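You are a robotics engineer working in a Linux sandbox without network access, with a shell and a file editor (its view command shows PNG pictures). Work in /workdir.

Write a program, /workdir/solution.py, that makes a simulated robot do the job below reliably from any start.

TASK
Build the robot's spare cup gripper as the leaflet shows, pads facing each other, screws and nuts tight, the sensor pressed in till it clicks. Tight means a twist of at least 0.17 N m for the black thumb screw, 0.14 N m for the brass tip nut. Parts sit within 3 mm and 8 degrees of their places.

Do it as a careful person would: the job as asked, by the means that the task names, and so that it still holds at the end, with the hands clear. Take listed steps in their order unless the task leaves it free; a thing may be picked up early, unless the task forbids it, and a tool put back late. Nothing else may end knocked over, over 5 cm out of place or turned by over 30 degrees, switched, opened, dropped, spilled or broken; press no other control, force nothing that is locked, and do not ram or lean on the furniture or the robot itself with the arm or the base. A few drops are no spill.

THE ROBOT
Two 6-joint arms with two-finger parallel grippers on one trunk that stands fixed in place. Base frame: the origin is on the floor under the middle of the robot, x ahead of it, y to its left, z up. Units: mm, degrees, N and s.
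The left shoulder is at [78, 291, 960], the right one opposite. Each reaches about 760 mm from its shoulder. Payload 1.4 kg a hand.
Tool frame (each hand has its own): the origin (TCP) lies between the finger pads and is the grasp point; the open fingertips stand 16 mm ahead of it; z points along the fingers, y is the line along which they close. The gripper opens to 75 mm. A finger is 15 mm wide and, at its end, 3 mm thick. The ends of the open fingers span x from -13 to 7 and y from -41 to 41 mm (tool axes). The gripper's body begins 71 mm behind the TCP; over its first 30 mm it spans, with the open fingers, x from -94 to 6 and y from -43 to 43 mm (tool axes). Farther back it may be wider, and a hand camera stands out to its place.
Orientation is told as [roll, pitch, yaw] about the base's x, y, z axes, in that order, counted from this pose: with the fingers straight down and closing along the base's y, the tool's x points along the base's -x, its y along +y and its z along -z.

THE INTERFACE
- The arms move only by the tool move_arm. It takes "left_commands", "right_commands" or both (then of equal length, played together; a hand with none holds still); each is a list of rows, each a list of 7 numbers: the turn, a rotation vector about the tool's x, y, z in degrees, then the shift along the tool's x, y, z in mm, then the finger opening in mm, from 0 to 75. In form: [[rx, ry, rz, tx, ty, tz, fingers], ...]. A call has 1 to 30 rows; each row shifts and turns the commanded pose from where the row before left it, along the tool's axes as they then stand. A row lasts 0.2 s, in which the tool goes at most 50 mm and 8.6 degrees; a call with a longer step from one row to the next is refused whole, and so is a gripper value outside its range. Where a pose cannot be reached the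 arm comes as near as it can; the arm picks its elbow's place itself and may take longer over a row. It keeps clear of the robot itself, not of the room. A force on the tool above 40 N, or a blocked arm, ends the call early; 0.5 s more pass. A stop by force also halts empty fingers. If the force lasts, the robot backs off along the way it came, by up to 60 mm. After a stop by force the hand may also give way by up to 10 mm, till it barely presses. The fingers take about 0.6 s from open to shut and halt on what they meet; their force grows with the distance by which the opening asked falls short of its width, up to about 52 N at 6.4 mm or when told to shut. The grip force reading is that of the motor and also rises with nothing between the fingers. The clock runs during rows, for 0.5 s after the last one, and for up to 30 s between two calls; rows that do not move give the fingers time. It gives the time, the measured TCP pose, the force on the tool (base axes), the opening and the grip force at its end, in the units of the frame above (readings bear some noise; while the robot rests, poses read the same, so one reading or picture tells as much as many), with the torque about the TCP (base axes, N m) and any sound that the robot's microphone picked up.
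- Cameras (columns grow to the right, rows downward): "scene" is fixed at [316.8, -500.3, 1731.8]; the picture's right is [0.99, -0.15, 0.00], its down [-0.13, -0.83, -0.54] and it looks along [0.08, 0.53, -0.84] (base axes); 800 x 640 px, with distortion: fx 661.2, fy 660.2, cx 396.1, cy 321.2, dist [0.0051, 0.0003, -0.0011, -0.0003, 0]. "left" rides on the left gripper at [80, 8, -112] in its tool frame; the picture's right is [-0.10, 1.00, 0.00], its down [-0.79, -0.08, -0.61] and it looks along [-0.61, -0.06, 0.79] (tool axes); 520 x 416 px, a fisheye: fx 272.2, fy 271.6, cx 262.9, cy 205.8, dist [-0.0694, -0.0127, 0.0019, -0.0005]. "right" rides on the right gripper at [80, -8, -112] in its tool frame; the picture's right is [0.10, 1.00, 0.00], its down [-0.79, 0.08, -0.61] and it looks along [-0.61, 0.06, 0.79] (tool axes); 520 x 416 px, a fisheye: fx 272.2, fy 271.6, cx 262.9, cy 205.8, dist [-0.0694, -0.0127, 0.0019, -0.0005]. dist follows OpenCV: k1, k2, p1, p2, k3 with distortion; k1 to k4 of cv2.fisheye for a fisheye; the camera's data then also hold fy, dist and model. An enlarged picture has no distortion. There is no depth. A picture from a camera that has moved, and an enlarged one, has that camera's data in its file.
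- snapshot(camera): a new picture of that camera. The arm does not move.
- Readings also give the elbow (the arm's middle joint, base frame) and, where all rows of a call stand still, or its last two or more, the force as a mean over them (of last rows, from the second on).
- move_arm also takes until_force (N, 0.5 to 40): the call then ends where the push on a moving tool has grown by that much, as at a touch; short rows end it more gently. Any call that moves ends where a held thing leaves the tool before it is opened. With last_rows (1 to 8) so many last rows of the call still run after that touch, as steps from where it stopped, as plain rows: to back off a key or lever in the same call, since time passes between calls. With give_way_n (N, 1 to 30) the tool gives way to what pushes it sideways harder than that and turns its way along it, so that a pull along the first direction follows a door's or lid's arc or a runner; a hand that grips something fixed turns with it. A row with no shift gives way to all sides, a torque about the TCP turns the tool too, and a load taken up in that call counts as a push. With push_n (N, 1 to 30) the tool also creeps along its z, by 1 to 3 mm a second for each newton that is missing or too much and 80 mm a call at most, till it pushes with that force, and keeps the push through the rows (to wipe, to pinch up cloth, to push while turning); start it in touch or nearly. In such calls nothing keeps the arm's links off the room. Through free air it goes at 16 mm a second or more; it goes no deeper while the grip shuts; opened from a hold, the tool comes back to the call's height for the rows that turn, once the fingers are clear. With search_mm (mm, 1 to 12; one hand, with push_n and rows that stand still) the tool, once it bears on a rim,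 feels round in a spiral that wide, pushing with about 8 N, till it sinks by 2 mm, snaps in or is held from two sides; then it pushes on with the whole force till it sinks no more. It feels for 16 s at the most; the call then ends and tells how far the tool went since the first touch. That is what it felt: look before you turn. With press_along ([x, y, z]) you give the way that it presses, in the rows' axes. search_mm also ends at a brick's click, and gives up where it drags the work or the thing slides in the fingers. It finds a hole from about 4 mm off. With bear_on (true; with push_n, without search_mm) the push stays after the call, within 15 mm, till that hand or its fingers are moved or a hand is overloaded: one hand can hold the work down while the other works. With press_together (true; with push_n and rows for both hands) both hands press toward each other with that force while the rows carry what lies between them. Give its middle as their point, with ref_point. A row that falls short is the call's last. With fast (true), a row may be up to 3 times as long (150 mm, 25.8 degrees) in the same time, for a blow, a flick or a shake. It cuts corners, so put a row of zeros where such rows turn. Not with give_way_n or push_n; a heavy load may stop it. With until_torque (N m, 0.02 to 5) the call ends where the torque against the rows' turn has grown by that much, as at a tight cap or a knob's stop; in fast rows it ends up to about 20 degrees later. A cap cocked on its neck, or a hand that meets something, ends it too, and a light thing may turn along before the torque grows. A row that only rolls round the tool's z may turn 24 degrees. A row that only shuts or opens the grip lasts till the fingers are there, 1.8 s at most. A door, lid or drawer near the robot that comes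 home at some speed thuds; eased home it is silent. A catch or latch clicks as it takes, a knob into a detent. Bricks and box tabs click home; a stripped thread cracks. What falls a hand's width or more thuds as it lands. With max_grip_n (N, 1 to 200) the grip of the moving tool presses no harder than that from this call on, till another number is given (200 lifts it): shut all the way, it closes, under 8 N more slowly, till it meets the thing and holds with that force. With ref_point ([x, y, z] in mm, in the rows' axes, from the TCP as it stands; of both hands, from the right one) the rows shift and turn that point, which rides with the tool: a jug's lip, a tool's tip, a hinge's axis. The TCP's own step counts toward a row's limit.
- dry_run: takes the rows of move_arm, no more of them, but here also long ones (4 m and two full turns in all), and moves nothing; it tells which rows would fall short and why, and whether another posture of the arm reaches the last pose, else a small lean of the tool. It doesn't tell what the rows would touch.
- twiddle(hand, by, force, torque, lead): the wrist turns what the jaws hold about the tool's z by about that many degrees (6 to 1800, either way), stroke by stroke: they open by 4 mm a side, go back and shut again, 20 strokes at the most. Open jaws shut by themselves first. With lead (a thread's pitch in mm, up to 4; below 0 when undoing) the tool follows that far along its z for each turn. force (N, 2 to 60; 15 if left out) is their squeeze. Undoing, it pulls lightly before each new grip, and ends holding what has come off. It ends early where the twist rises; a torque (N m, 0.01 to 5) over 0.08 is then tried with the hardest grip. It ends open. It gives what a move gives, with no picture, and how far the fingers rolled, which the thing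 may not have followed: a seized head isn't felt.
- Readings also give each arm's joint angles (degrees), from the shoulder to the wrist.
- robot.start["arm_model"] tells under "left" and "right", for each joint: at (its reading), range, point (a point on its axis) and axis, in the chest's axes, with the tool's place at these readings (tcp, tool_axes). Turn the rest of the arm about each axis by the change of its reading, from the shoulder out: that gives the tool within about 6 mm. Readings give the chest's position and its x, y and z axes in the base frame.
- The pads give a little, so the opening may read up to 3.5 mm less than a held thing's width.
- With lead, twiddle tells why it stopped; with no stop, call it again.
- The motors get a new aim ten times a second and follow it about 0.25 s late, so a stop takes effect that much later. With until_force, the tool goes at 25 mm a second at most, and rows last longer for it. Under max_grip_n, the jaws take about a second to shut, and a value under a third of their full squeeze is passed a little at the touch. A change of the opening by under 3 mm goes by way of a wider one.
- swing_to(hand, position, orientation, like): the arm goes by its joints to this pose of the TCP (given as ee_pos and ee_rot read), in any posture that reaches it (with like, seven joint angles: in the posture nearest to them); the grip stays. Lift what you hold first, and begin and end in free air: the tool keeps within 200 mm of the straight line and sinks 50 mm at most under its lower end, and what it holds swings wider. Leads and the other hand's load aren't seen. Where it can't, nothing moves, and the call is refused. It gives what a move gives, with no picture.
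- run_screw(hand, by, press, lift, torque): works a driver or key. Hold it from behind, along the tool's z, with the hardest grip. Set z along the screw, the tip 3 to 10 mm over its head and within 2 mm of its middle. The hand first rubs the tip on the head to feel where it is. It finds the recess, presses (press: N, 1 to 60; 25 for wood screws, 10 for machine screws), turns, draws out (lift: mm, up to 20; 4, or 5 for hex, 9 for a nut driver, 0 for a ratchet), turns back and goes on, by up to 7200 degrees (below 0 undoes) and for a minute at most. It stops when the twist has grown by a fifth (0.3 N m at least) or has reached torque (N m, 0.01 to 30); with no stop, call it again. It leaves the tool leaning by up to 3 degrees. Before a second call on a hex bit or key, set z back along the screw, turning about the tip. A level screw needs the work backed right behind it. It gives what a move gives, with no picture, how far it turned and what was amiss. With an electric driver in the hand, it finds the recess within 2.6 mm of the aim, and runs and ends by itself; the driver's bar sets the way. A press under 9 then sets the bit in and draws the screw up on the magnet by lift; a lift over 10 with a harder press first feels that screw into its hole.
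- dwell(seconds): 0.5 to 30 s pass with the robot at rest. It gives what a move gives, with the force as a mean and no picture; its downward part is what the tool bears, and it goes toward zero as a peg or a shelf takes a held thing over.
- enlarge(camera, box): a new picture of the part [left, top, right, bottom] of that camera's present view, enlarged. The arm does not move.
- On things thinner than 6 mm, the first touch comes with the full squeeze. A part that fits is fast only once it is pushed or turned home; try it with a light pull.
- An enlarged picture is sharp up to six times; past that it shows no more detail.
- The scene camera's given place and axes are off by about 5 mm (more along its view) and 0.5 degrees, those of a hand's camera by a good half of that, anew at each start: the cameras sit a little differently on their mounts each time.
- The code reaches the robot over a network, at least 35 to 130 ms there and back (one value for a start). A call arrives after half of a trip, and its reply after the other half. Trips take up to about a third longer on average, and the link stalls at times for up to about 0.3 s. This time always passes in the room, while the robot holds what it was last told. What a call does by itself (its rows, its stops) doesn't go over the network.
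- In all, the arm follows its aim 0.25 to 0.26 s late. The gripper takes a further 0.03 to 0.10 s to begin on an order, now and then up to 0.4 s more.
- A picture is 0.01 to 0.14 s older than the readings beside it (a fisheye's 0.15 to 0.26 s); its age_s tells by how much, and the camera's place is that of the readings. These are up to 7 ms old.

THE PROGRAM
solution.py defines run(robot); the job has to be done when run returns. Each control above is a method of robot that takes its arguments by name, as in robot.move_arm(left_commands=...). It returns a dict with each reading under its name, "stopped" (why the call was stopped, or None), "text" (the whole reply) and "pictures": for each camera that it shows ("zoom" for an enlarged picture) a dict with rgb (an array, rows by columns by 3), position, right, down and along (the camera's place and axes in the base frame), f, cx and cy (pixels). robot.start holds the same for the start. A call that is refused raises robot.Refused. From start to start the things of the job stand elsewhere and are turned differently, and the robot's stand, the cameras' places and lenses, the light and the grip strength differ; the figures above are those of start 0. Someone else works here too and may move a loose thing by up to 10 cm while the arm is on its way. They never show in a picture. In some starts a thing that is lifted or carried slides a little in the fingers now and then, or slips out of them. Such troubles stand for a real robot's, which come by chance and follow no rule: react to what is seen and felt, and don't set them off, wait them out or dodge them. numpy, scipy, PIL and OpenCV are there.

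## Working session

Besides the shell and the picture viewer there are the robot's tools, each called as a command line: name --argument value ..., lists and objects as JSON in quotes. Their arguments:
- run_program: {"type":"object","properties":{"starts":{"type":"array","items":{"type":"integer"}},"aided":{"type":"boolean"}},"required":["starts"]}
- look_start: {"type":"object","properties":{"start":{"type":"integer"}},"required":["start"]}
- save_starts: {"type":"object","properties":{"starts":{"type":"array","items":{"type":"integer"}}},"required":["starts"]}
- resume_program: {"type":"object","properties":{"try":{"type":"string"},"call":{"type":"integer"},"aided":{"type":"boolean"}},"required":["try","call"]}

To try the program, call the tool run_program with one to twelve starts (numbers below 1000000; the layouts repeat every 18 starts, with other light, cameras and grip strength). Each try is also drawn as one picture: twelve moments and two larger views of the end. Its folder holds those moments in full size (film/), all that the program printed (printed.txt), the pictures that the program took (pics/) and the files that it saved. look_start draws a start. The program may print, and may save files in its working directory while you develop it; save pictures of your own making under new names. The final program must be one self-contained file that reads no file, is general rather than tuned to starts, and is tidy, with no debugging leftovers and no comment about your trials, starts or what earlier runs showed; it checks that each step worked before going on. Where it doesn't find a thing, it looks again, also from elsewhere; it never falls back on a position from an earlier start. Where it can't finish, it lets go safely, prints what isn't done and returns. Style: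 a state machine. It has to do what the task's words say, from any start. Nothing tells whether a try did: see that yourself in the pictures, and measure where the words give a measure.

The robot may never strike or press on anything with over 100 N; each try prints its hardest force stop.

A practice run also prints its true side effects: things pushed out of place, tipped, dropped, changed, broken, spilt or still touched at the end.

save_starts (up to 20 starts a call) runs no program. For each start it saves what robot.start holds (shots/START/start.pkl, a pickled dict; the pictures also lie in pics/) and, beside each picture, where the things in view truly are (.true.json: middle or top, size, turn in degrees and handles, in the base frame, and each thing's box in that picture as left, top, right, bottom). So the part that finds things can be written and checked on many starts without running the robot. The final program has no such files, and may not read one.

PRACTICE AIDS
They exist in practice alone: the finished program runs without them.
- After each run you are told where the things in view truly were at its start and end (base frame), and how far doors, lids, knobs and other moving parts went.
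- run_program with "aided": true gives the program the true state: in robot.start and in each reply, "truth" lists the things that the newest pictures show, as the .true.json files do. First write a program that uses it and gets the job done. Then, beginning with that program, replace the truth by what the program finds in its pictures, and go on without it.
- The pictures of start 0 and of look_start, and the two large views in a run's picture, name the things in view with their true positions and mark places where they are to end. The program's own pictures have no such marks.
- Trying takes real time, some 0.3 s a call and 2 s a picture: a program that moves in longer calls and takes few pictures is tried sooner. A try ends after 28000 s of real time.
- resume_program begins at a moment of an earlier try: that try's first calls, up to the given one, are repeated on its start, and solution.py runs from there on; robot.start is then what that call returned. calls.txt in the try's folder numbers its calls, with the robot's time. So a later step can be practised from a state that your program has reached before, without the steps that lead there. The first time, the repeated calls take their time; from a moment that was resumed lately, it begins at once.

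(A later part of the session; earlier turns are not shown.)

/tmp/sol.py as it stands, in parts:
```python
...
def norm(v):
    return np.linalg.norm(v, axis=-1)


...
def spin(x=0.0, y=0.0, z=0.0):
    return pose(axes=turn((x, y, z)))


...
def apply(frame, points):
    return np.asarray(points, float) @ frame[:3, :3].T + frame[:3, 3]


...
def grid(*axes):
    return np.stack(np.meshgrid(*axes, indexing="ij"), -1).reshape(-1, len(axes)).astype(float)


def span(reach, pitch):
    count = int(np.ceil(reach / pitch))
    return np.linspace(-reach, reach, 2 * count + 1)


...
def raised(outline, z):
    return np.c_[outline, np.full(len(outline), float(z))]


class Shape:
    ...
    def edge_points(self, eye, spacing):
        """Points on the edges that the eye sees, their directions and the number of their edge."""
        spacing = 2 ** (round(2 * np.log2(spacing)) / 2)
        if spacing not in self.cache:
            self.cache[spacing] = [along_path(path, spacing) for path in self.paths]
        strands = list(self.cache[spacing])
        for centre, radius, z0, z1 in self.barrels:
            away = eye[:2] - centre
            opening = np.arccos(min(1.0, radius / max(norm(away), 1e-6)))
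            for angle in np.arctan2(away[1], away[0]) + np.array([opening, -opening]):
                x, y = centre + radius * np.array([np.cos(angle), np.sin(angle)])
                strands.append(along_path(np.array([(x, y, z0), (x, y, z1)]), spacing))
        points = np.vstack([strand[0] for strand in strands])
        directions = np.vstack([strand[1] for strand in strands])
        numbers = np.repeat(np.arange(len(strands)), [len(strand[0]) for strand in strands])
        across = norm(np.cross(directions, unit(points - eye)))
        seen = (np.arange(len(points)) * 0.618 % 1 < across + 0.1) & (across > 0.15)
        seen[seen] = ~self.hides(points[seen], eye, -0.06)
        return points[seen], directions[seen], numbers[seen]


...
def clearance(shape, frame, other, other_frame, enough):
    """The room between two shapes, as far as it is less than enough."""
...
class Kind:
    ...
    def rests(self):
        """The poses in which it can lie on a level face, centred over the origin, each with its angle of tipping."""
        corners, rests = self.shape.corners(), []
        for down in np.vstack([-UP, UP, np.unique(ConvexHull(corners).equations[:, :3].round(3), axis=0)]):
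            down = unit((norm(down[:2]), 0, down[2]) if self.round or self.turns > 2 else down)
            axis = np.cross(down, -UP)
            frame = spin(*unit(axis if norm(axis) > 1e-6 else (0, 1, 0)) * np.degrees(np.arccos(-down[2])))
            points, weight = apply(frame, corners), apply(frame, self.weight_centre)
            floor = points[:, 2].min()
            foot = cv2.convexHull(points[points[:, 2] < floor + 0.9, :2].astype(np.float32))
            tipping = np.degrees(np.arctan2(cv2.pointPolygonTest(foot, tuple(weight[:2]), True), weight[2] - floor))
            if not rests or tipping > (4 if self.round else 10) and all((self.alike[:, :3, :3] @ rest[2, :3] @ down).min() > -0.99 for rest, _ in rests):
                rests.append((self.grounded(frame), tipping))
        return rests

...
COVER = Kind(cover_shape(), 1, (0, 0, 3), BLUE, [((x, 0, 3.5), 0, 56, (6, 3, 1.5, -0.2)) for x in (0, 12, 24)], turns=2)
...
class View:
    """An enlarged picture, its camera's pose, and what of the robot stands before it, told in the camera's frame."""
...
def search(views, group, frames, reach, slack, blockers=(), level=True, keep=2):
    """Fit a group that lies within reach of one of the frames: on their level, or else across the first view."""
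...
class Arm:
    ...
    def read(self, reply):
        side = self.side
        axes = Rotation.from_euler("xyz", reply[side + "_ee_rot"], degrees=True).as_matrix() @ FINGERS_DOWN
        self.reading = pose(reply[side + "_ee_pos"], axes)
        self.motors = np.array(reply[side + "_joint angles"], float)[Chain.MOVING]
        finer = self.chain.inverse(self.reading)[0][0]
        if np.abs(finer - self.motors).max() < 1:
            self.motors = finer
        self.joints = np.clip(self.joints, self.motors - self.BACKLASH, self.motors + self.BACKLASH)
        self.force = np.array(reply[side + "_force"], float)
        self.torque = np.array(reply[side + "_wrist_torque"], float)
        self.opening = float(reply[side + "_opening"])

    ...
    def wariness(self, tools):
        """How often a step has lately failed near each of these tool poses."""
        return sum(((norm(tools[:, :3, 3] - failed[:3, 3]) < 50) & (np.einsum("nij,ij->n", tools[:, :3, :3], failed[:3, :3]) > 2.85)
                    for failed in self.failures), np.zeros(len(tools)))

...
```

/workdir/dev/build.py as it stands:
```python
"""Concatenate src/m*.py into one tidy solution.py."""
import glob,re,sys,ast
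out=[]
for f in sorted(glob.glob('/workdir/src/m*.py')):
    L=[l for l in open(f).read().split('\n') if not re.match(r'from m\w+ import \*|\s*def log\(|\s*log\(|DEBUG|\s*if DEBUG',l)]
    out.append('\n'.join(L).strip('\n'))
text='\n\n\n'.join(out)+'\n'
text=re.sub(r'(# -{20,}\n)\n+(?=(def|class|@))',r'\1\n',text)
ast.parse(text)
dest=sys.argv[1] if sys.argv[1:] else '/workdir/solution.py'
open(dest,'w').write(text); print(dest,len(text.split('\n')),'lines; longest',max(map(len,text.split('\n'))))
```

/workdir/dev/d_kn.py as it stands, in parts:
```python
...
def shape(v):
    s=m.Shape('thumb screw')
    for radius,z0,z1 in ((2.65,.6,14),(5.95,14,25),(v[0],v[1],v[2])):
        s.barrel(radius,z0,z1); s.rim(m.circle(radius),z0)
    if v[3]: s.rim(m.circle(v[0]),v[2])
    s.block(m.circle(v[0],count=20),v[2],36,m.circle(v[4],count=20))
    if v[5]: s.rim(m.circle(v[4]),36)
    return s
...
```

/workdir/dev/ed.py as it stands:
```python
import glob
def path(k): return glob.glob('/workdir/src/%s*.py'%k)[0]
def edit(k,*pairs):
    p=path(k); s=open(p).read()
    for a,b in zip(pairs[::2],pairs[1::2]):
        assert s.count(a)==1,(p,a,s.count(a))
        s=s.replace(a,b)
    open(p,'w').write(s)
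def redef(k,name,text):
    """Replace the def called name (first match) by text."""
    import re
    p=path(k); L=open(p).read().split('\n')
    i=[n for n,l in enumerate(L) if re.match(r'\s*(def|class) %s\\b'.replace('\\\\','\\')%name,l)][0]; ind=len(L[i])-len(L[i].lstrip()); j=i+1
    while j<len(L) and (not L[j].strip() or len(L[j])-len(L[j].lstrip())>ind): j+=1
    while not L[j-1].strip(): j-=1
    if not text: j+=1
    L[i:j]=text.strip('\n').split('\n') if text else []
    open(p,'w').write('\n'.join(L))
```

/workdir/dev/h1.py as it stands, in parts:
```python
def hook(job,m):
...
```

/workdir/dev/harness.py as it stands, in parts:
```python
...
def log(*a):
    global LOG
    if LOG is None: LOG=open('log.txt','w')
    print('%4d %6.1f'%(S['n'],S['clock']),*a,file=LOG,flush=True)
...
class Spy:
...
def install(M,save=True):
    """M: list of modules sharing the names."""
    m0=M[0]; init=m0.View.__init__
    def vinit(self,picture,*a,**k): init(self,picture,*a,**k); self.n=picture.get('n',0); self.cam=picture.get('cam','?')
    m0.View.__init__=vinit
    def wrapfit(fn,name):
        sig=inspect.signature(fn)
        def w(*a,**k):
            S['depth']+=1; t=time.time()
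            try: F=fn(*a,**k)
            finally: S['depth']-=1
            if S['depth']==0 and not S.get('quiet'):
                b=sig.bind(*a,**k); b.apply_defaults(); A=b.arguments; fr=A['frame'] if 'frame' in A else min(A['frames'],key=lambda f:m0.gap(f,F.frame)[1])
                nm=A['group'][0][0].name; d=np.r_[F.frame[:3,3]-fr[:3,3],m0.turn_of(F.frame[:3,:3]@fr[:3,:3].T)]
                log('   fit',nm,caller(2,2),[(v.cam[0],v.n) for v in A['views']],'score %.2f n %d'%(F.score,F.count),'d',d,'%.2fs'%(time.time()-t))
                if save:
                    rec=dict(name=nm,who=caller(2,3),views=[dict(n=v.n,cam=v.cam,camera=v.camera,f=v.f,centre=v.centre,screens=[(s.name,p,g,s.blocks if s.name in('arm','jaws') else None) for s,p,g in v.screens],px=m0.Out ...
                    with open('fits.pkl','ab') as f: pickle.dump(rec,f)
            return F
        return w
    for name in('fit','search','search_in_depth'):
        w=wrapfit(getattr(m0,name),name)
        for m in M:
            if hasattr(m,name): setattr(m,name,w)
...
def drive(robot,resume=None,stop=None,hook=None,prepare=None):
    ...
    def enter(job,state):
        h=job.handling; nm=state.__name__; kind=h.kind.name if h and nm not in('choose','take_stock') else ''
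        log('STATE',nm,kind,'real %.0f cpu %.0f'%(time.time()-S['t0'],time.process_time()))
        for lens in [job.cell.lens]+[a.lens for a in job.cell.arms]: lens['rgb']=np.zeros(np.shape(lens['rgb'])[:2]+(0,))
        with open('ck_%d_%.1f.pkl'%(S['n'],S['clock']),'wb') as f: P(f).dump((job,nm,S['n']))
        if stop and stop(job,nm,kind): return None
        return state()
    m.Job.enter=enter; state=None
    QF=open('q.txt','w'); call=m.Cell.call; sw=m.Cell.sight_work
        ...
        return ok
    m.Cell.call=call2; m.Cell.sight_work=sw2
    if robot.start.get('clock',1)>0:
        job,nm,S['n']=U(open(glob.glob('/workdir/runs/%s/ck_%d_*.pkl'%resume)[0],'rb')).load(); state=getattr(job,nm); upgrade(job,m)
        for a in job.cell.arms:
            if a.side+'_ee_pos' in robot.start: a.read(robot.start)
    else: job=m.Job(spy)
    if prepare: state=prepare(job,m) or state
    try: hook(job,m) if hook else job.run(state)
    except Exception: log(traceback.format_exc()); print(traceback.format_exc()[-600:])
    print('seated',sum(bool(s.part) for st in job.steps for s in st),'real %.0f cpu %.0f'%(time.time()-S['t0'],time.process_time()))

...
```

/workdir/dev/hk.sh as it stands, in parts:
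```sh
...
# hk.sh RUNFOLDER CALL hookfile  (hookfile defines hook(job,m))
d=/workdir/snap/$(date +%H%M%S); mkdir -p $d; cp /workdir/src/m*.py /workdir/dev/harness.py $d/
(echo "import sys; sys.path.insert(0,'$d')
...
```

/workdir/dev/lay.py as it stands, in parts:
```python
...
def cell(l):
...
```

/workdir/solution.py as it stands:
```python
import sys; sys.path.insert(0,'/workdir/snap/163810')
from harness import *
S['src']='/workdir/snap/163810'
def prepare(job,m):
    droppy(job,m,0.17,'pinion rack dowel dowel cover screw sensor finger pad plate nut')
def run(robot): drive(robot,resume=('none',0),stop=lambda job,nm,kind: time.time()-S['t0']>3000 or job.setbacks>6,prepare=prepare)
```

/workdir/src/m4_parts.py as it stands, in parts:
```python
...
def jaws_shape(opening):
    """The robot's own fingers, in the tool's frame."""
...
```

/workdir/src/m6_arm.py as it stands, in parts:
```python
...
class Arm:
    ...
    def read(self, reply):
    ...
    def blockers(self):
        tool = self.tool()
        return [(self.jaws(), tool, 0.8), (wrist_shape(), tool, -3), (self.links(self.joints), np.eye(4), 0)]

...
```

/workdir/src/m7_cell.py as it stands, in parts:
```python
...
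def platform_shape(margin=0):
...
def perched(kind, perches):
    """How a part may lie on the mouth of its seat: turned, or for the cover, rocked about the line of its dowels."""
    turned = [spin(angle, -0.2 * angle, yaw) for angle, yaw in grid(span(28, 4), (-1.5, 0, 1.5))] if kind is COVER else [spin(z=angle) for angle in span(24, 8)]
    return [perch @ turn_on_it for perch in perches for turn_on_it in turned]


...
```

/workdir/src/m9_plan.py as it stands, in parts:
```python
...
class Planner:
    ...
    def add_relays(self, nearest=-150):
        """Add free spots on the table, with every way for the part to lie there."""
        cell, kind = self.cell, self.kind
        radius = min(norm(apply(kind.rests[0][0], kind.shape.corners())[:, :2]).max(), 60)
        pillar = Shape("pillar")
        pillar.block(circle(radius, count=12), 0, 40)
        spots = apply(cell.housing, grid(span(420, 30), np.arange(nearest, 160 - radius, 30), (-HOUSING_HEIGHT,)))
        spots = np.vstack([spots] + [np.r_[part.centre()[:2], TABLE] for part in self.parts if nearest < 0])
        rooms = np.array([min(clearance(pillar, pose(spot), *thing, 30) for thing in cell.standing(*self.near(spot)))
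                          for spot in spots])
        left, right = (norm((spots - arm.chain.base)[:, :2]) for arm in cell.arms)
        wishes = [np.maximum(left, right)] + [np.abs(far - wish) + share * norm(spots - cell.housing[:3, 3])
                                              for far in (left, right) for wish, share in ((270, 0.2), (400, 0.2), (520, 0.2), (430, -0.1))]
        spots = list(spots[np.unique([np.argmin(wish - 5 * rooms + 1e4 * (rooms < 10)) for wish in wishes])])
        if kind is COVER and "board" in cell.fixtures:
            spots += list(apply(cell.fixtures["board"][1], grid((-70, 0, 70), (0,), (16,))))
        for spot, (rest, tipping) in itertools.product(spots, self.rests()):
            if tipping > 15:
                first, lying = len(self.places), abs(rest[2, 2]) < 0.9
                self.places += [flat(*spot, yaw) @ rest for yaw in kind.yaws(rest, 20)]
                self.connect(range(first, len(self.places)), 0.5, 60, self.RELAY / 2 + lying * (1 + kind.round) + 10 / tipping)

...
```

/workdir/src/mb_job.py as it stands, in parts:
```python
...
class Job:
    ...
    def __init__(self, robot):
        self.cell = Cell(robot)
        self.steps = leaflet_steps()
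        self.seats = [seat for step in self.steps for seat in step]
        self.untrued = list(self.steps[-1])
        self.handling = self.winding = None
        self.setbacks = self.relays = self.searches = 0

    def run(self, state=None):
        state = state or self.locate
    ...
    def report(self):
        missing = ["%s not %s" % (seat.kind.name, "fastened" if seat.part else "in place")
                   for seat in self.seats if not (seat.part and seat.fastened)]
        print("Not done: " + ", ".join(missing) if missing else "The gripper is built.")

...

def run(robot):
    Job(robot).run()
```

```bash
cd /workdir/dev; cat > e1.py <<'EOF'
from ed import *
import re
p=path('m9'); s=open(p).read(); open(p,'w').write(re.sub(r'\n{4,}','\n\n\n',s))
redef('mb','enter','')
redef('mb','run','''
    def run(self):
        while self.state:
            try:
                self.state = self.state()
            except Exception as trouble:
                log('' if isinstance(trouble, Setback) else __import__('traceback').format_exc())
                print("Setback:", trouble)
                log("SETBACK", trouble)
                self.state = self.after_setback()
        self.report()

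    def after_setback(self):
        self.setbacks += 1
        if self.setbacks < self.PATIENCE + 3:
            return self.recover
        return None if self.state == self.abandon else self.abandon
''')
edit('mb','''        self.setbacks = self.relays = self.searches = 0
''','''        self.setbacks = self.relays = self.searches = 0
        self.state = self.locate
''')
s=open('harness.py').read()
s=s.replace('''        return state()
    m.Job.enter=enter; state=None''','''        return state(job)
    import functools
    for nm in 'locate take_stock look_closer choose pick relay offer push_home let_go inspect retake tighten true_up recover put_back abandon finish'.split():
        setattr(m.Job,nm,functools.wraps(f:=getattr(m.Job,nm))(lambda job,f=f: enter(job,f)))
    state=None''').replace("try: hook(job,m) if hook else job.run(state)","job.state=state or job.locate\n    try: hook(job,m) if hook else job.run()")
open('harness.py','w').write(s)
EOF
python e1.py; cd ..; sed -n 1,45p src/mb_job.py; cat src/m2_kin.py src/m5_vision.py
```

```text
from ma_skills import *


# ----------------------------------------------------------------------------
# The job as a state machine: each state returns the next one
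# ----------------------------------------------------------------------------

class Job:
    PATIENCE = 10

    def __init__(self, robot):
        self.cell = Cell(robot)
        self.steps = leaflet_steps()
        self.seats = [seat for step in self.steps for seat in step]
        self.untrued = list(self.steps[-1])
        self.handling = self.winding = None
        self.setbacks = self.relays = self.searches = 0
        self.state = self.locate

    def run(self):
        while self.state:
            try:
                self.state = self.state()
            except Exception as trouble:
                log('' if isinstance(trouble, Setback) else __import__('traceback').format_exc())
                print("Setback:", trouble)
                log("SETBACK", trouble)
                self.state = self.after_setback()
        self.report()

    def after_setback(self):
        self.setbacks += 1
        if self.setbacks < self.PATIENCE + 3:
            return self.recover
        return None if self.state == self.abandon else self.abandon

    def report(self):
        missing = ["%s not %s" % (seat.kind.name, "fastened" if seat.part else "in place")
                   for seat in self.seats if not (seat.part and seat.fastened)]
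        print("Not done: " + ", ".join(missing) if missing else "The gripper is built.")

    def open_steps(self):
        return [free for step in self.steps if (free := [seat for seat in step if not seat.part])]

    def progress(self):
from m1_geom import *


# ----------------------------------------------------------------------------
# Kinematics of one arm
# ----------------------------------------------------------------------------

class Chain:
    """Forward and inverse kinematics, from the arm model that the robot reports."""

    MOVING = [0, 1, 3, 4, 5, 6]
    SQUARE = np.array([0.0, 0, 90, 90, 90, 0])

    def __init__(self, model, chest):
        self.limits = np.array(model["range"])[self.MOVING]
        self.zero = np.array(model["at"])[self.MOVING]
        self.points = np.array(model["point"])[self.MOVING] + chest
        self.axes = unit(np.array(model["axis"])[self.MOVING])
        self.tool = pose(np.add(model["tcp"], chest),
                         Rotation.from_matrix(np.transpose(model["tool_axes"])).as_matrix())
        self.tool, self.points, self.axes = self.forward(self.SQUARE)
        self.zero = self.SQUARE
        self.base = np.r_[self.points[0, :2], self.points[1, 2]]
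        self.signs = np.sign([self.axes[0, 2], self.axes[4, 0], self.axes[5, 2]])
        wrist = np.r_[self.points[5, :2], self.points[4, 2]]
        forearm = self.points[3] - self.points[2]
        self.wrist_in_tool = apply(inv(self.tool), wrist)
        self.shoulder_out = self.points[1, 0] - self.points[0, 0]
        self.upper_length = norm(self.points[2] - self.points[1])
        self.fore_length = norm(forearm)
        self.fore_rise = np.arctan2(forearm[2], forearm[0])
        self.wrist_length = self.points[3, 2] - wrist[2]

    def forward(self, joints):
        """The tool's pose, and a point on and the direction of each joint's axis."""
        carried, points, axes = np.eye(4), [], []
        for point, axis, angle in zip(self.points, self.axes, joints - self.zero):
            points.append(apply(carried, point))
            axes.append(carried[:3, :3] @ axis)
            rotation = turn(axis * angle)
            carried = carried @ pose(point - rotation @ point, rotation)
        return carried @ self.tool, np.array(points), np.array(axes)

    def inverse(self, tools):
        """Joint angles for many tool poses, and the degrees that each has to spare (below 0: out of reach)."""
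        tools = np.asarray(tools).reshape(-1, 4, 4)
        wrist = tools[:, :3, :3] @ self.wrist_in_tool + tools[:, :3, 3] - self.base
        heading = np.arctan2(wrist[:, 1], wrist[:, 0])
        out = np.stack([np.cos(heading), np.sin(heading), 0 * heading], 1)
        side = np.stack([-out[:, 1], out[:, 0], 0 * heading], 1)
        along = tools[:, :3, 2]
        lean = np.arctan2((along * out).sum(1), -along[:, 2])
        swing = np.arcsin(np.clip((along * side).sum(1), -1, 1))
        cross_axis = out * np.cos(lean)[:, None] + UP * np.sin(lean)[:, None]
        roll = np.arctan2(-(cross_axis * tools[:, :3, 1]).sum(1), -(cross_axis * tools[:, :3, 0]).sum(1))
        far = norm(wrist[:, :2]) - self.shoulder_out - self.wrist_length * np.sin(lean)
        high = wrist[:, 2] + self.wrist_length * np.cos(lean)
        upper, fore = self.upper_length, self.fore_length
        cosine = (far ** 2 + high ** 2 - upper ** 2 - fore ** 2) / (2 * upper * fore)
        bend = np.arccos(np.clip(cosine, -1, 1))
        shoulder = np.arctan2(far, high) - np.arctan2(fore * np.sin(bend), upper + fore * np.cos(bend))
        elbow = bend + self.fore_rise
        joints = np.degrees(np.stack([heading * self.signs[0], shoulder, elbow, np.pi - lean - shoulder - elbow,
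                                      np.pi / 2 + swing * self.signs[1], roll * self.signs[2]], 1))
        spare = np.minimum(joints - self.limits[:, 0], self.limits[:, 1] - joints).min(1)
        stretch = (upper + fore - np.hypot(far, high)) * 0.6 + 2
        return joints, np.minimum(np.minimum(spare, stretch), (norm(wrist[:, :2]) - 110) * 0.5)


class Calibration:
    """Learns where the hand camera truly is at given joint readings, from sightings of the housing.

    Unknowns: a small misplacement before and after each joint, and each joint's offset, sag and gain.
    """

    MASSES = np.array([1.3, 1.0, 0.45, 0.4, 0.6])
    MIDDLE = np.array([0.0, 30, 80, 50, 90, 0])
    PLAY = np.array([0.12, 0.06, 0.06, 0.12, 0.13, 0.13])
    SPREAD = np.r_[[12, 12, 6, 0.8, 0.8, 1.0], np.tile([0.8, 0.8, 0.8, 0.35, 0.35, 0.35], 5),
                   [3, 3, 3, 0.5, 0.5, 0.5], [1.5, 1.5, 1.5, 3, 3, 3], [0.01, 0.1, 0.2, 0.5, 0.5, 0.5], [0.2] * 6]

    def __init__(self, chain, mount):
        self.chain, self.mount = chain, mount
        self.errors = np.zeros(len(self.SPREAD))
        self.doubt = np.diag(self.SPREAD ** 2)
        self.sightings = []

    def loads(self, joints):
        tool, points, axes = self.chain.forward(joints)
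        centres = np.vstack([(points[1:4] + points[2:5]) / 2, points[5], apply(tool, (-44, 0, -90))])
        levers = centres[None] - points[:, None]
        moments = (axes[:, None, 1] * levers[..., 0] - axes[:, None, 0] * levers[..., 1]) * self.MASSES * 9.81e-3
        return np.triu(moments, -1).sum(1)

    def camera(self, joints, with_jacobian=False):
        chain, loads, travel = self.chain, self.loads(joints), (joints - self.MIDDLE) / 60
        links, (offset, sag, gain) = self.errors[:42].reshape(7, 6), self.errors[42:].reshape(3, 6)
        angles = joints - chain.zero + offset + sag * loads + gain * travel
        end = chain.tool @ self.mount
        legs = np.diff(np.vstack([np.zeros(3), chain.points, end[:3, 3]]), axis=0)
        frames, carried = [], np.eye(4)
        for k in range(7):
            carried = carried @ pose(legs[k] + links[k, :3], turn(links[k, 3:]))
            frames.append(carried)
            carried = carried @ pose(axes=turn(chain.axes[k] * angles[k]) if k < 6 else end[:3, :3])
        if not with_jacobian:
            return carried
        blocks = [carry_step(inv(carried) @ frame) for frame in frames]
        turns = np.stack([block[:, 3:] @ axis for block, axis in zip(blocks, chain.axes)], 1)
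        return carried, np.hstack(blocks + [turns, turns * loads, turns * travel])

    def uncertainty(self, joints):
        """The covariance of a step of the predicted camera."""
        jacobian = self.camera(joints, True)[1]
        play = jacobian[:, 42:48] * self.PLAY
        return jacobian @ self.doubt @ jacobian.T + play @ play.T

    def learn(self, joints, camera, covariance):
        self.sightings = [old for old in self.sightings if np.abs(old["joints"] - joints).max() > 6]
        self.sightings.append({"joints": joints, "camera": camera, "covariance": covariance})
        young = len(self.sightings) < 25
        for _ in range(3 if young else 1):
            for sighting in self.sightings if young else self.sightings[-1:]:
                predicted, jacobian = self.camera(sighting["joints"], True)
                play = jacobian[:, 42:48] * self.PLAY
                sighting.update(jacobian=jacobian, weight=np.linalg.inv(sighting["covariance"] + play @ play.T),
                                target=step_of(inv(predicted) @ sighting["camera"]) + jacobian @ self.errors)
            jacobians, weights, targets = (np.array([sighting[key] for sighting in self.sightings])
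                                           for key in ("jacobian", "weight", "target"))
            trust = np.ones(len(targets))
            for _ in range(4):
                weighted = (weights @ jacobians * trust[:, None, None]).reshape(-1, len(self.errors))
                self.doubt = np.linalg.inv(weighted.T @ jacobians.reshape(weighted.shape) + np.diag(self.SPREAD ** -2.0))
                self.errors = self.doubt @ weighted.T @ targets.ravel()
                misses = targets - jacobians @ self.errors
                trust = 1 / (1 + np.einsum("ni,nij,nj->n", misses, weights, misses) / 25)
from m3_shapes import *


# ----------------------------------------------------------------------------
# Pictures, and fitting shapes to their edges
# ----------------------------------------------------------------------------

class View:
    """An enlarged picture, its camera's pose, and what of the robot stands before it, told in the camera's frame."""

    def __init__(self, picture, camera, screens=()):
        self.rgb = np.asarray(picture["rgb"])
        self.f = picture["f"]
        self.centre = np.array([picture["cx"], picture["cy"]]) - 0.5
        self.size = np.array(self.rgb.shape[1::-1])
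        self.camera, self.screens = camera, screens
        self.tone = cv2.GaussianBlur(self.rgb.astype(np.float32), (0, 0), 0.7)
        self.cache = {}

    def project(self, points):
        local = apply(inv(self.camera), points)
        return local[..., :2] / np.maximum(local[..., 2:], 1.0) * self.f + self.centre

    def rays(self, pixels):
        slopes = (np.asarray(pixels, float) - self.centre) / self.f
        return np.concatenate([slopes, np.ones_like(slopes[..., :1])], -1) @ self.camera[:3, :3].T

    def at_height(self, pixels, z):
        rays = self.rays(pixels)
        return self.camera[:3, 3] + rays * (z - self.camera[2, 3]) / np.minimum(rays[..., 2:], -1e-3)

    def inside(self, pixels, border=3):
        return ((pixels > border) & (pixels < self.size - 1 - border)).all(-1)

    def shows(self, points, blockers=()):
        seen, eye = self.inside(self.project(points)), self.camera[:3, 3]
        for shape, frame, grow in [(s, self.camera @ place, g) for s, place, g in self.screens] + list(blockers):
            seen[seen] = ~hidden(points[seen], eye, shape, frame, grow)
        return seen

    def mm_per_pixel(self, point):
        return max(apply(inv(self.camera), point)[2], 30.0) / self.f


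def sample(image, pixels):
    spots = np.ascontiguousarray(pixels, np.float32).reshape(len(pixels), -1, 2)
    values = cv2.remap(image, spots, None, cv2.INTER_LINEAR, borderMode=cv2.BORDER_REPLICATE)
    return values.reshape(pixels.shape[:-1] + image.shape[2:])


class Outline:
    """The edge points of a rigid group of shapes that one view shows."""

    def __init__(self, view, group, frame, blockers=(), spacing=7.0):
        self.view = view
        eye = view.camera[:3, 3]
        placed = [(shape, frame @ place, 0.6) for shape, place in group]
        points, directions, numbers = [], [], []
        for index, (shape, place) in enumerate(group):
            world = frame @ place
            mm = view.mm_per_pixel(apply(world, shape.ball()[0]))
            local, along, edge = shape.edge_points(apply(inv(world), eye), spacing * mm)
            spots = apply(world, local)
            seen = view.shows(spots, placed[:index] + placed[index + 1:] + list(blockers))
            points.append(apply(place, local[seen]))
            directions.append(along[seen] @ place[:3, :3].T)
            numbers.append(edge[seen] + 1000 * index)
        self.points, self.directions, self.numbers = np.vstack(points), np.vstack(directions), np.concatenate(numbers)

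    def pixels(self, frame):
        return self.view.project(apply(frame, self.points))

    def scan(self, frame, reach):
        """Measure the edge strength along each point's normal, up to reach pixels either way."""
        self.origins = self.pixels(frame)
        tangents = unit(self.view.project(apply(frame, self.points + 0.1 * self.directions)) - self.origins)
        self.normals = tangents[:, ::-1] * [1, -1]
        self.reach = int(np.ceil(reach))
        offsets = np.arange(-self.reach - 1, self.reach + 2, dtype=np.float32)
        line = self.origins[:, None] + offsets[:, None] * self.normals[:, None]
        before, middle, after = (sample(self.view.tone, line + side * tangents[:, None]) for side in (-1.5, 0, 1.5))
        profile = (before + middle + after) / 3
        self.strength = norm(profile[:, 2:] - profile[:, :-2]) / 2 * self.view.inside(line[:, 1:-1], 1)
        along = norm(after - before)[:, 1:-1] / 3
        faint = 0.03 * (profile[:, 1:-1].mean(2) + 40)
        self.quality = self.strength ** 2 / (self.strength ** 2 + 6 * along ** 2 + faint ** 2)

    def peaks(self, count=4):
        """The offsets and qualities of the best few edges on each normal."""
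        left, here, right = self.strength[:, :-2], self.strength[:, 1:-1], self.strength[:, 2:]
        nearby = cv2.dilate(self.strength.astype(np.float32), np.ones((1, 9), np.uint8))[:, 1:-1]
        quality = self.quality[:, 1:-1] * ((here > left) & (here >= right)) * np.minimum(1, 1.5 * here / (nearby + 1e-6))
        fraction = np.clip(0.5 * (right - left) / np.maximum(2 * here - left - right, 1e-6), -0.5, 0.5)
        best = np.argsort(-quality, axis=1)[:, :count]
        return best + 1 - self.reach + np.take_along_axis(fraction, best, 1), np.take_along_axis(quality, best, 1)

    def moved(self, frame):
        return ((self.pixels(frame) - self.origins) * self.normals).sum(1)

    def jacobian(self, frame):
        """How many pixels each point moves along its normal for a step of the frame."""
        to_camera = inv(self.view.camera) @ frame
        local = apply(to_camera, self.points)
        depth = local[:, 2:]
        pull = np.c_[self.normals, -(self.normals * local[:, :2]).sum(1, keepdims=True) / depth] * self.view.f / depth
        pull = pull @ to_camera[:3, :3]
        return np.c_[pull, np.radians(np.cross(self.points, pull))]


class Fit:
    def __init__(self, frame, score=0.0, count=0, information=None):
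        self.frame, self.score, self.count = frame, score, count
        self.information = np.zeros((6, 6)) if information is None else information

    def evidence(self):
        """How strongly the edges speak for this pose, beyond what chance would give."""
        return (self.score - 0.3) * np.sqrt(self.count)


def fit(views, group, frame, slack, blockers=(), reaches=(10, 4), anchor=None, spacing=7.0):
    """Refine the pose of a group of shapes. slack tells how far each of its six steps may stray from anchor."""
    anchor = frame if anchor is None else anchor
    stiffness = np.diag(1 / np.square(slack)) if np.ndim(slack) == 1 else slack
    for reach in reaches:
        outlines = [Outline(view, group, frame, blockers, spacing) for view in views]
        outlines = [outline for outline in outlines if len(outline.points) > 3]
        if sum(len(outline.points) for outline in outlines) < 10:
            return Fit(frame)
        for outline in outlines:
            outline.scan(frame, reach + 2)
        offsets, quality = (np.vstack(part) for part in zip(*(outline.peaks() for outline in outlines)))
        jacobian = np.vstack([outline.jacobian(frame) for outline in outlines])
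        for width in np.geomspace(max(reach / 2, 1.0), max(reach / 8, 0.7), 7):
            misses = offsets - np.concatenate([outline.moved(frame) for outline in outlines])[:, None]
            votes = quality * np.exp(-0.5 * (misses / width) ** 2)
            support = votes.sum(1)
            weights = support / (support + 0.3) / (2 * width) ** 2
            miss = (votes * misses).sum(1) / (support + 1e-9)
            information = jacobian.T @ (jacobian * weights[:, None])
            pull = jacobian.T @ (weights * miss) - stiffness @ step_of(inv(anchor) @ frame)
            frame = frame @ step(np.linalg.solve(information + stiffness, pull))
    leeway = max(1.2, 0.35 / views[0].mm_per_pixel(frame[:3, 3]))
    score = (quality * np.exp(-0.5 * (misses / leeway) ** 2)).max(1).mean()
    return Fit(frame, float(score), len(miss), information)


def sweep(views, group, frame, steps, blockers=(), blur=2.0, spacing=9.0):
    """How well the edges match after each of many small steps of the frame."""
    total, count = np.zeros(len(steps)), 0
    for view in views:
        outline = Outline(view, group, frame, blockers, spacing)
        if len(outline.points) < 4:
            continue
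        pixels = outline.pixels(frame)
        tangents = view.project(apply(frame, outline.points + 0.1 * outline.directions)) - pixels
        bins = np.round(np.arctan2(tangents[:, 1], tangents[:, 0]) / np.pi * 8).astype(int) % 8
        flow = np.stack([(outline.pixels(frame @ step(0.1 * axis)) - pixels) * 10 for axis in np.eye(6)])
        maps, scale = edge_maps(view, blur)
        spots = ((pixels + np.tensordot(steps, flow, 1) + 0.5) / scale + 1).astype(np.int32)
        columns = np.clip(spots[..., 0], 0, maps.shape[2] - 1)
        rows = np.clip(spots[..., 1], 0, maps.shape[1] - 1)
        total += maps[bins, rows, columns].sum(1)
        count += len(pixels)
    return total / max(count, 12)


def edge_maps(view, blur):
    """For eight directions, how clearly an edge of that direction passes within blur pixels."""
    if "edges" not in view.cache:
        dx, dy = (cv2.Sobel(np.log(view.tone + 40), cv2.CV_32F, *order, scale=0.125) for order in ((1, 0), (0, 1)))
        xx, xy, yy = (cv2.GaussianBlur(cv2.transform(a * b, np.ones((1, 3))), (0, 0), 0.8)
                      for a, b in ((dx, dx), (dx, dy), (dy, dy)))
        view.cache["edges"] = []
        for angle in np.arange(8) * np.pi / 8:
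            sine, cosine = float(np.sin(angle)), float(np.cos(angle))
            across = sine * sine * xx - 2 * sine * cosine * xy + cosine * cosine * yy
            view.cache["edges"].append(across / (across + 5 * (xx + yy - across) + 0.04 ** 2))
    blur = int(round(blur))
    scale = max(1, blur // 2)
    if blur not in view.cache:
        kernel = np.ones((blur // 2 * 2 + 1,) * 2, np.uint8)
        maps = [cv2.resize(cv2.dilate(edges, kernel), None, fx=1 / scale, fy=1 / scale, interpolation=cv2.INTER_AREA)
                for edges in view.cache["edges"]]
        view.cache[blur] = np.stack([np.pad(cv2.GaussianBlur(m, (0, 0), 0.4 * blur / scale), 1) for m in maps])
    return view.cache[blur], scale


def search(views, group, frames, reach, slack, blockers=(), level=True, keep=2):
    """Fit a group that lies within reach of one of the frames: on their level, or else across the first view."""
    mm = views[0].mm_per_pixel(frames[0][:3, 3])
    blur = int(np.clip(reach / mm / 18, 2, 6)) * 2
    offsets = span(reach, 0.8 * blur * mm)
    shifts = grid(offsets, offsets, (0,)) @ (np.eye(3) if level else views[0].camera[:3, :3].T)
    guesses = []
    for frame in frames:
        steps = np.c_[shifts @ frame[:3, :3], 0 * shifts]
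        scores = sweep(views[:1], group, frame, steps, blockers, blur)
        for _ in range(keep):
            best = scores.argmax()
            guesses.append((scores[best], shifted(frame, shifts[best])))
            scores[norm(shifts - shifts[best]) < 2.5 * blur * mm] = -1
    guesses.sort(key=lambda guess: -guess[0])
    fits = [fit(views, group, frame, slack, blockers, (2.2 * blur, 1.1 * blur, 3)) for _, frame in guesses[:keep]]
    return max(fits, key=lambda found: found.score)


def search_along(views, group, frame, steps, slack, blockers=()):
    """Fit a group that lies near the frame, after one of these steps."""
    scores, fits = sweep(views, group, frame, steps, blockers), []
    floor = 0.9 * scores.max()
    while len(fits) < 2 and scores.max() >= floor:
        best = steps[scores.argmax()]
        fits.append(fit(views, group, frame @ step(best), slack, blockers, (6, 3), frame))
        scores[norm(steps - best) < 1.2] = -1
    return max(fits, key=lambda found: found.score)


def search_in_depth(views, group, frame, doubt, stiffness, blockers=()):
    """Fit a group whose distance from the first view's camera is in doubt by about so much; its size tells."""
    sight = unit(apply(frame, group[0][0].ball()[0]) - views[0].camera[:3, 3])
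    along = np.r_[sight @ frame[:3, :3], 0, 0, 0]
    stiffness = stiffness + 100 * np.outer(along, along)

    def fit_at(depth):
        return fit(views, group, shifted(frame, sight * depth), stiffness, blockers, (8, 4, 3), spacing=5.0)

    depths = span(2.5 * doubt, 1.7)
    odds = np.exp([60 * fit_at(depth).score - 0.5 * (depth / doubt) ** 2 for depth in depths])
    return fit_at(odds @ depths / odds.sum())


def slack_about(frame, pivot, slack):
    """The stiffness of a frame that may stray by slack along and about the axes of pivot."""
    carried = carry_step(inv(pivot) @ frame)
    return carried.T @ np.diag(1 / np.square(slack)) @ carried


def plan_view(view, frame, xs, ys):
    """The picture laid onto the xy plane of a frame: rows follow xs, columns ys."""
    points = apply(frame, np.stack(np.meshgrid(xs, ys, [0.0], indexing="ij"), -1)[:, :, 0])
    pixels = view.project(points)
    return sample(view.tone, pixels), view.inside(pixels)
```

```bash
cd /workdir; ls runs/040_start189 | grep -v ck_; sed -n 1,3p runs/040_start189/calls.txt | cut -c1-400; sed -n 50,54p runs/040_start189/calls.txt | cut -c1-600; ls runs/040_start189/pics | head -4; df -h . | tail -1; du -sh runs; python dev/build.py /tmp/sol.py; python - <<'EOF'
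import ast,builtins,symtable
src=open('/tmp/sol.py').read()
ns={}; exec(compile(src,'sol','exec'),ns)
def walk(t):
    for s in t.get_symbols():
        if s.is_global() and s.is_referenced() and s.get_name() not in ns and not hasattr(builtins,s.get_name()): print('undefined',t.get_name(),s.get_name())
    for c in t.get_children(): walk(c)
walk(symtable.symtable(src,'sol','exec'))
import re,collections
T=ast.parse(src)
names=[n.name for n in ast.walk(T) if isinstance(n,(ast.FunctionDef,ast.ClassDef))]
for n in set(names):
    if len(re.findall(r'\b%s\b'%n,src))<=names.count(n): print('unused',n)
top=collections.Counter(n.name for n in T.body if isinstance(n,(ast.FunctionDef,ast.ClassDef))); print([k for k,v in top.items() if v>1])
for a in set(re.findall(r'self\.(\w+)',src)):
    if len(re.findall(r'[."]%s\b'%a,src))<2 and a not in names and not a.isupper(): print('attr',a)
print([ (i,len(l)) for i,l in enumerate(src.split('\n')) if len(l)>140])
EOF
```

```text
calls.txt
film
film.png
fits.pkl
hang.txt
log.txt
pics
printed.txt
q.txt
solution.py
1 3.6 s move_arm
2 6.0 s move_arm
3 6.1 s enlarge
50 70.8 s enlarge
51 71.0 s enlarge
52 73.2 s move_arm
53 73.3 s enlarge
54 77.1 s move_arm
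000_left.json
000_left.png
000_right.json
000_right.png
/dev/vda        252G   16G   66G  19% /
14G	runs
/tmp/sol.py 2848 lines; longest 160
undefined top spot
undefined top x
undefined top y
undefined top heading
undefined top z
undefined top width
unused __init__
[]
attr numbers
attr force
[(681, 153), (1345, 160), (1427, 144), (1618, 141)]
```

```bash
cd /workdir/dev; for n in 682 1346 1428 1619; do sed -n ${n}p /tmp/sol.py; done; grep -n "numbers\|edge_points" *.py | cut -c1-100 | head; cat > e1.py <<'EOF'
from ed import *
edit('m3','''"""Points on the edges that the eye sees, their directions and the number of their edge."""''','''"""Points on the edges that the eye sees, and their directions."""''',
'''        numbers = np.repeat(np.arange(len(strands)), [len(strand[0]) for strand in strands])
''','','return points[seen], directions[seen], numbers[seen]','return points[seen], directions[seen]')
edit('m5','points, directions, numbers = [], [], []','points, directions = [], []','local, along, edge =','local, along =',
'''            numbers.append(edge[seen] + 1000 * index)
''','','self.points, self.directions, self.numbers = np.vstack(points), np.vstack(directions), np.concatenate(numbers)','self.points, self.directions = np.vstack(points), np.vstack(directions)')
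edit('m6','''        self.force = np.array(reply[side + "_force"], float)
''','','''        return sum(((norm(tools[:, :3, 3] - failed[:3, 3]) < 50) & (np.einsum("nij,ij->n", tools[:, :3, :3], failed[:3, :3]) > 2.85)
''','''        return sum(((norm(tools[:, :3, 3] - failed[:3, 3]) < 50) & (np.einsum("nij,ij->n", tools[:, :3, :3], failed[:3, :3]) > 2.85)
''')
edit('m4','''            if not rests or tipping > (4 if self.round else 10) and all((self.alike[:, :3, :3] @ rest[2, :3] @ down).min() > -0.99 for rest, _ in rests):
''','''            new = all((self.alike[:, :3, :3] @ rest[2, :3] @ down).min() > -0.99 for rest, _ in rests)
            if not rests or new and tipping > (4 if self.round else 10):
''')
edit('m7','''    turned = [spin(angle, -0.2 * angle, yaw) for angle, yaw in grid(span(28, 4), (-1.5, 0, 1.5))] if kind is COVER else [spin(z=angle) for angle in span(24, 8)]
    return [perch @ turn_on_it for perch in perches for turn_on_it in turned]''','''    if kind is COVER:
        return [perch @ spin(angle, -0.2 * angle, yaw) for perch in perches for angle, yaw in grid(span(28, 4), (-1.5, 0, 1.5))]
    return [perch @ spin(z=angle) for perch in perches for angle in span(24, 8)]''')
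s=open('harness.py').read()
s=s.replace("    m0.View.__init__=vinit\n","""    m0.View.__init__=vinit; read=m0.Arm.read
    def read2(a,r): read(a,r); a.force=np.array(r[a.side+'_force'],float)
    m0.Arm.read=read2
""")
open('harness.py','w').write(s)
EOF
python e1.py; cd ..; python dev/build.py; awk 'length>136{print NR": "length": "$0}' solution.py
```

```text
            if not rests or tipping > (4 if self.round else 10) and all((self.alike[:, :3, :3] @ rest[2, :3] @ down).min() > -0.99 for rest, _ in rests):
    turned = [spin(angle, -0.2 * angle, yaw) for angle, yaw in grid(span(28, 4), (-1.5, 0, 1.5))] if kind is COVER else [spin(z=angle) for angle in span(24, 8)]
            room = min(room, clearance(jaws_shape(75) if shape.name == "jaws" else shape, frame, platform_shape(14), np.eye(4), max(room, 1.0)))
        return search(views, [(part.kind.shape, np.eye(4))], perched(part.kind, perches), 6, (4, 3, 3, 4, 4, 5), self.blockers(part), keep=5)
d_fing.py:47:                        pts.append(apply(pl,sh.edge_points(apply(inv(fr@pl),v.camera[:3
dims.py:25:                        pts.append(apply(pl,sh.edge_points(apply(inv(pl),eye),4*mm)[0]))
sf.py:1:"""show fits: sf.py RUN cols size n1 n2 ... (call numbers, or a:b ranges); prefix r = raw"""
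t1.py:4:    """call numbers of the choose states that ended without a plan"""
/workdir/solution.py 2847 lines; longest 144
1427: 144:             room = min(room, clearance(jaws_shape(75) if shape.name == "jaws" else shape, frame, platform_shape(14), np.eye(4), max(room, 1.0)))
1618: 141:         return search(views, [(part.kind.shape, np.eye(4))], perched(part.kind, perches), 6, (4, 3, 3, 4, 4, 5), self.blockers(part), keep=5)
2017: 140:                                               for far in (left, right) for wish, share in ((270, 0.2), (400, 0.2), (520, 0.2), (430, -0.1))]
2684: 140:         spots = grid((0, -200, 200, -400, 400), (-90, 90)) if self.searches % 2 else grid((-100, 100, -300, 300, -480, 480), (-150, 0, 150))
```

```bash
cd /workdir/dev; cat > e1.py <<'EOF'
from ed import *
edit('m7','''            room = min(room, clearance(jaws_shape(75) if shape.name == "jaws" else shape, frame, platform_shape(14), np.eye(4), max(room, 1.0)))
''','''            widest = jaws_shape(75) if shape.name == "jaws" else shape
            room = min(room, clearance(widest, frame, platform_shape(14), np.eye(4), max(room, 1.0)))
''','''        return search(views, [(part.kind.shape, np.eye(4))], perched(part.kind, perches), 6, (4, 3, 3, 4, 4, 5), self.blockers(part), keep=5)
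''','''        return search(views, [(part.kind.shape, np.eye(4))], perched(part.kind, perches), 6, (4, 3, 3, 4, 4, 5),
                      self.blockers(part), keep=5)
''')
edit('m9','''        wishes = [np.maximum(left, right)] + [np.abs(far - wish) + share * norm(spots - cell.housing[:3, 3])
                                              for far in (left, right) for wish, share in ((270, 0.2), (400, 0.2), (520, 0.2), (430, -0.1))]
''','''        wishes = [np.abs(far - wish) + share * norm(spots - cell.housing[:3, 3]) for far in (left, right)
                  for wish, share in ((270, 0.2), (400, 0.2), (520, 0.2), (430, -0.1))] + [np.maximum(left, right)]
''')
edit('mb','''        spots = grid((0, -200, 200, -400, 400), (-90, 90)) if self.searches % 2 else grid((-100, 100, -300, 300, -480, 480), (-150, 0, 150))
        for spot in apply(cell.housing, raised(spots, -HOUSING_HEIGHT)):''','''        patterns = grid((-100, 100, -300, 300, -480, 480), (-150, 0, 150)), grid((0, -200, 200, -400, 400), (-90, 90))
        for spot in apply(cell.housing, raised(patterns[self.searches % 2], -HOUSING_HEIGHT)):''')
EOF
python e1.py; cd ..; python dev/build.py; grep -n "log(\|DEBUG\|#" solution.py | grep -v "# ---"
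```

```text
/workdir/solution.py 2849 lines; longest 136
12:# Poses: 4 x 4 matrices in mm; angles in degrees
123:# Kinematics of one arm
258:# Shapes: edges to match in pictures, convex blocks that hide edges and need clearance
448:# The kit. A part's origin lies at its foot, on the axis that it goes in along; x points to the housing's middle.
784:# Pictures, and fitting shapes to their edges
948:        dx, dy = (cv2.Sobel(np.log(view.tone + 40), cv2.CV_32F, *order, scale=0.125) for order in ((1, 0), (0, 1)))
1024:# One arm. Tool poses are true ones unless they are called commands.
1140:    # Moving
1275:    # Looking
1311:# The work cell: what stands where. Everything is told relative to the housing as it was first found.
1468:    # Keeping the arms apart
1507:    # Finding the housing, and the cameras from it
1513:        tone = np.log(plan.min(2) + 15).astype(np.float32)
1679:# Finding loose things: patches of odd colour on the bench, matched first by silhouette, then by edges
1704:        red, green, blue = np.log(cv2.GaussianBlur(small, (0, 0), 0.6) + 4).transpose(2, 0, 1)
1889:# Planning: which arm holds a part how, and where it sets it down on the way if one hold will not do
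2171:# Carrying out one move
2182:    # Picking up
2276:    # Looking at the held part
2306:    # Putting in
2438:    # Putting down
2606:# The job as a state machine: each state returns the next one
2650:    # Finding things
2717:    # Fitting one part
2806:    # Setbacks, and the end
```

```bash
cd /workdir/dev; cat > e1.py <<'EOF'
from ed import *
edit('mb','''def run(robot):
''','''def run(robot):
    cv2.setNumThreads(1)
''')
EOF
python e1.py; cd ..; python dev/build.py
```

```text
/workdir/solution.py 2850 lines; longest 136
```

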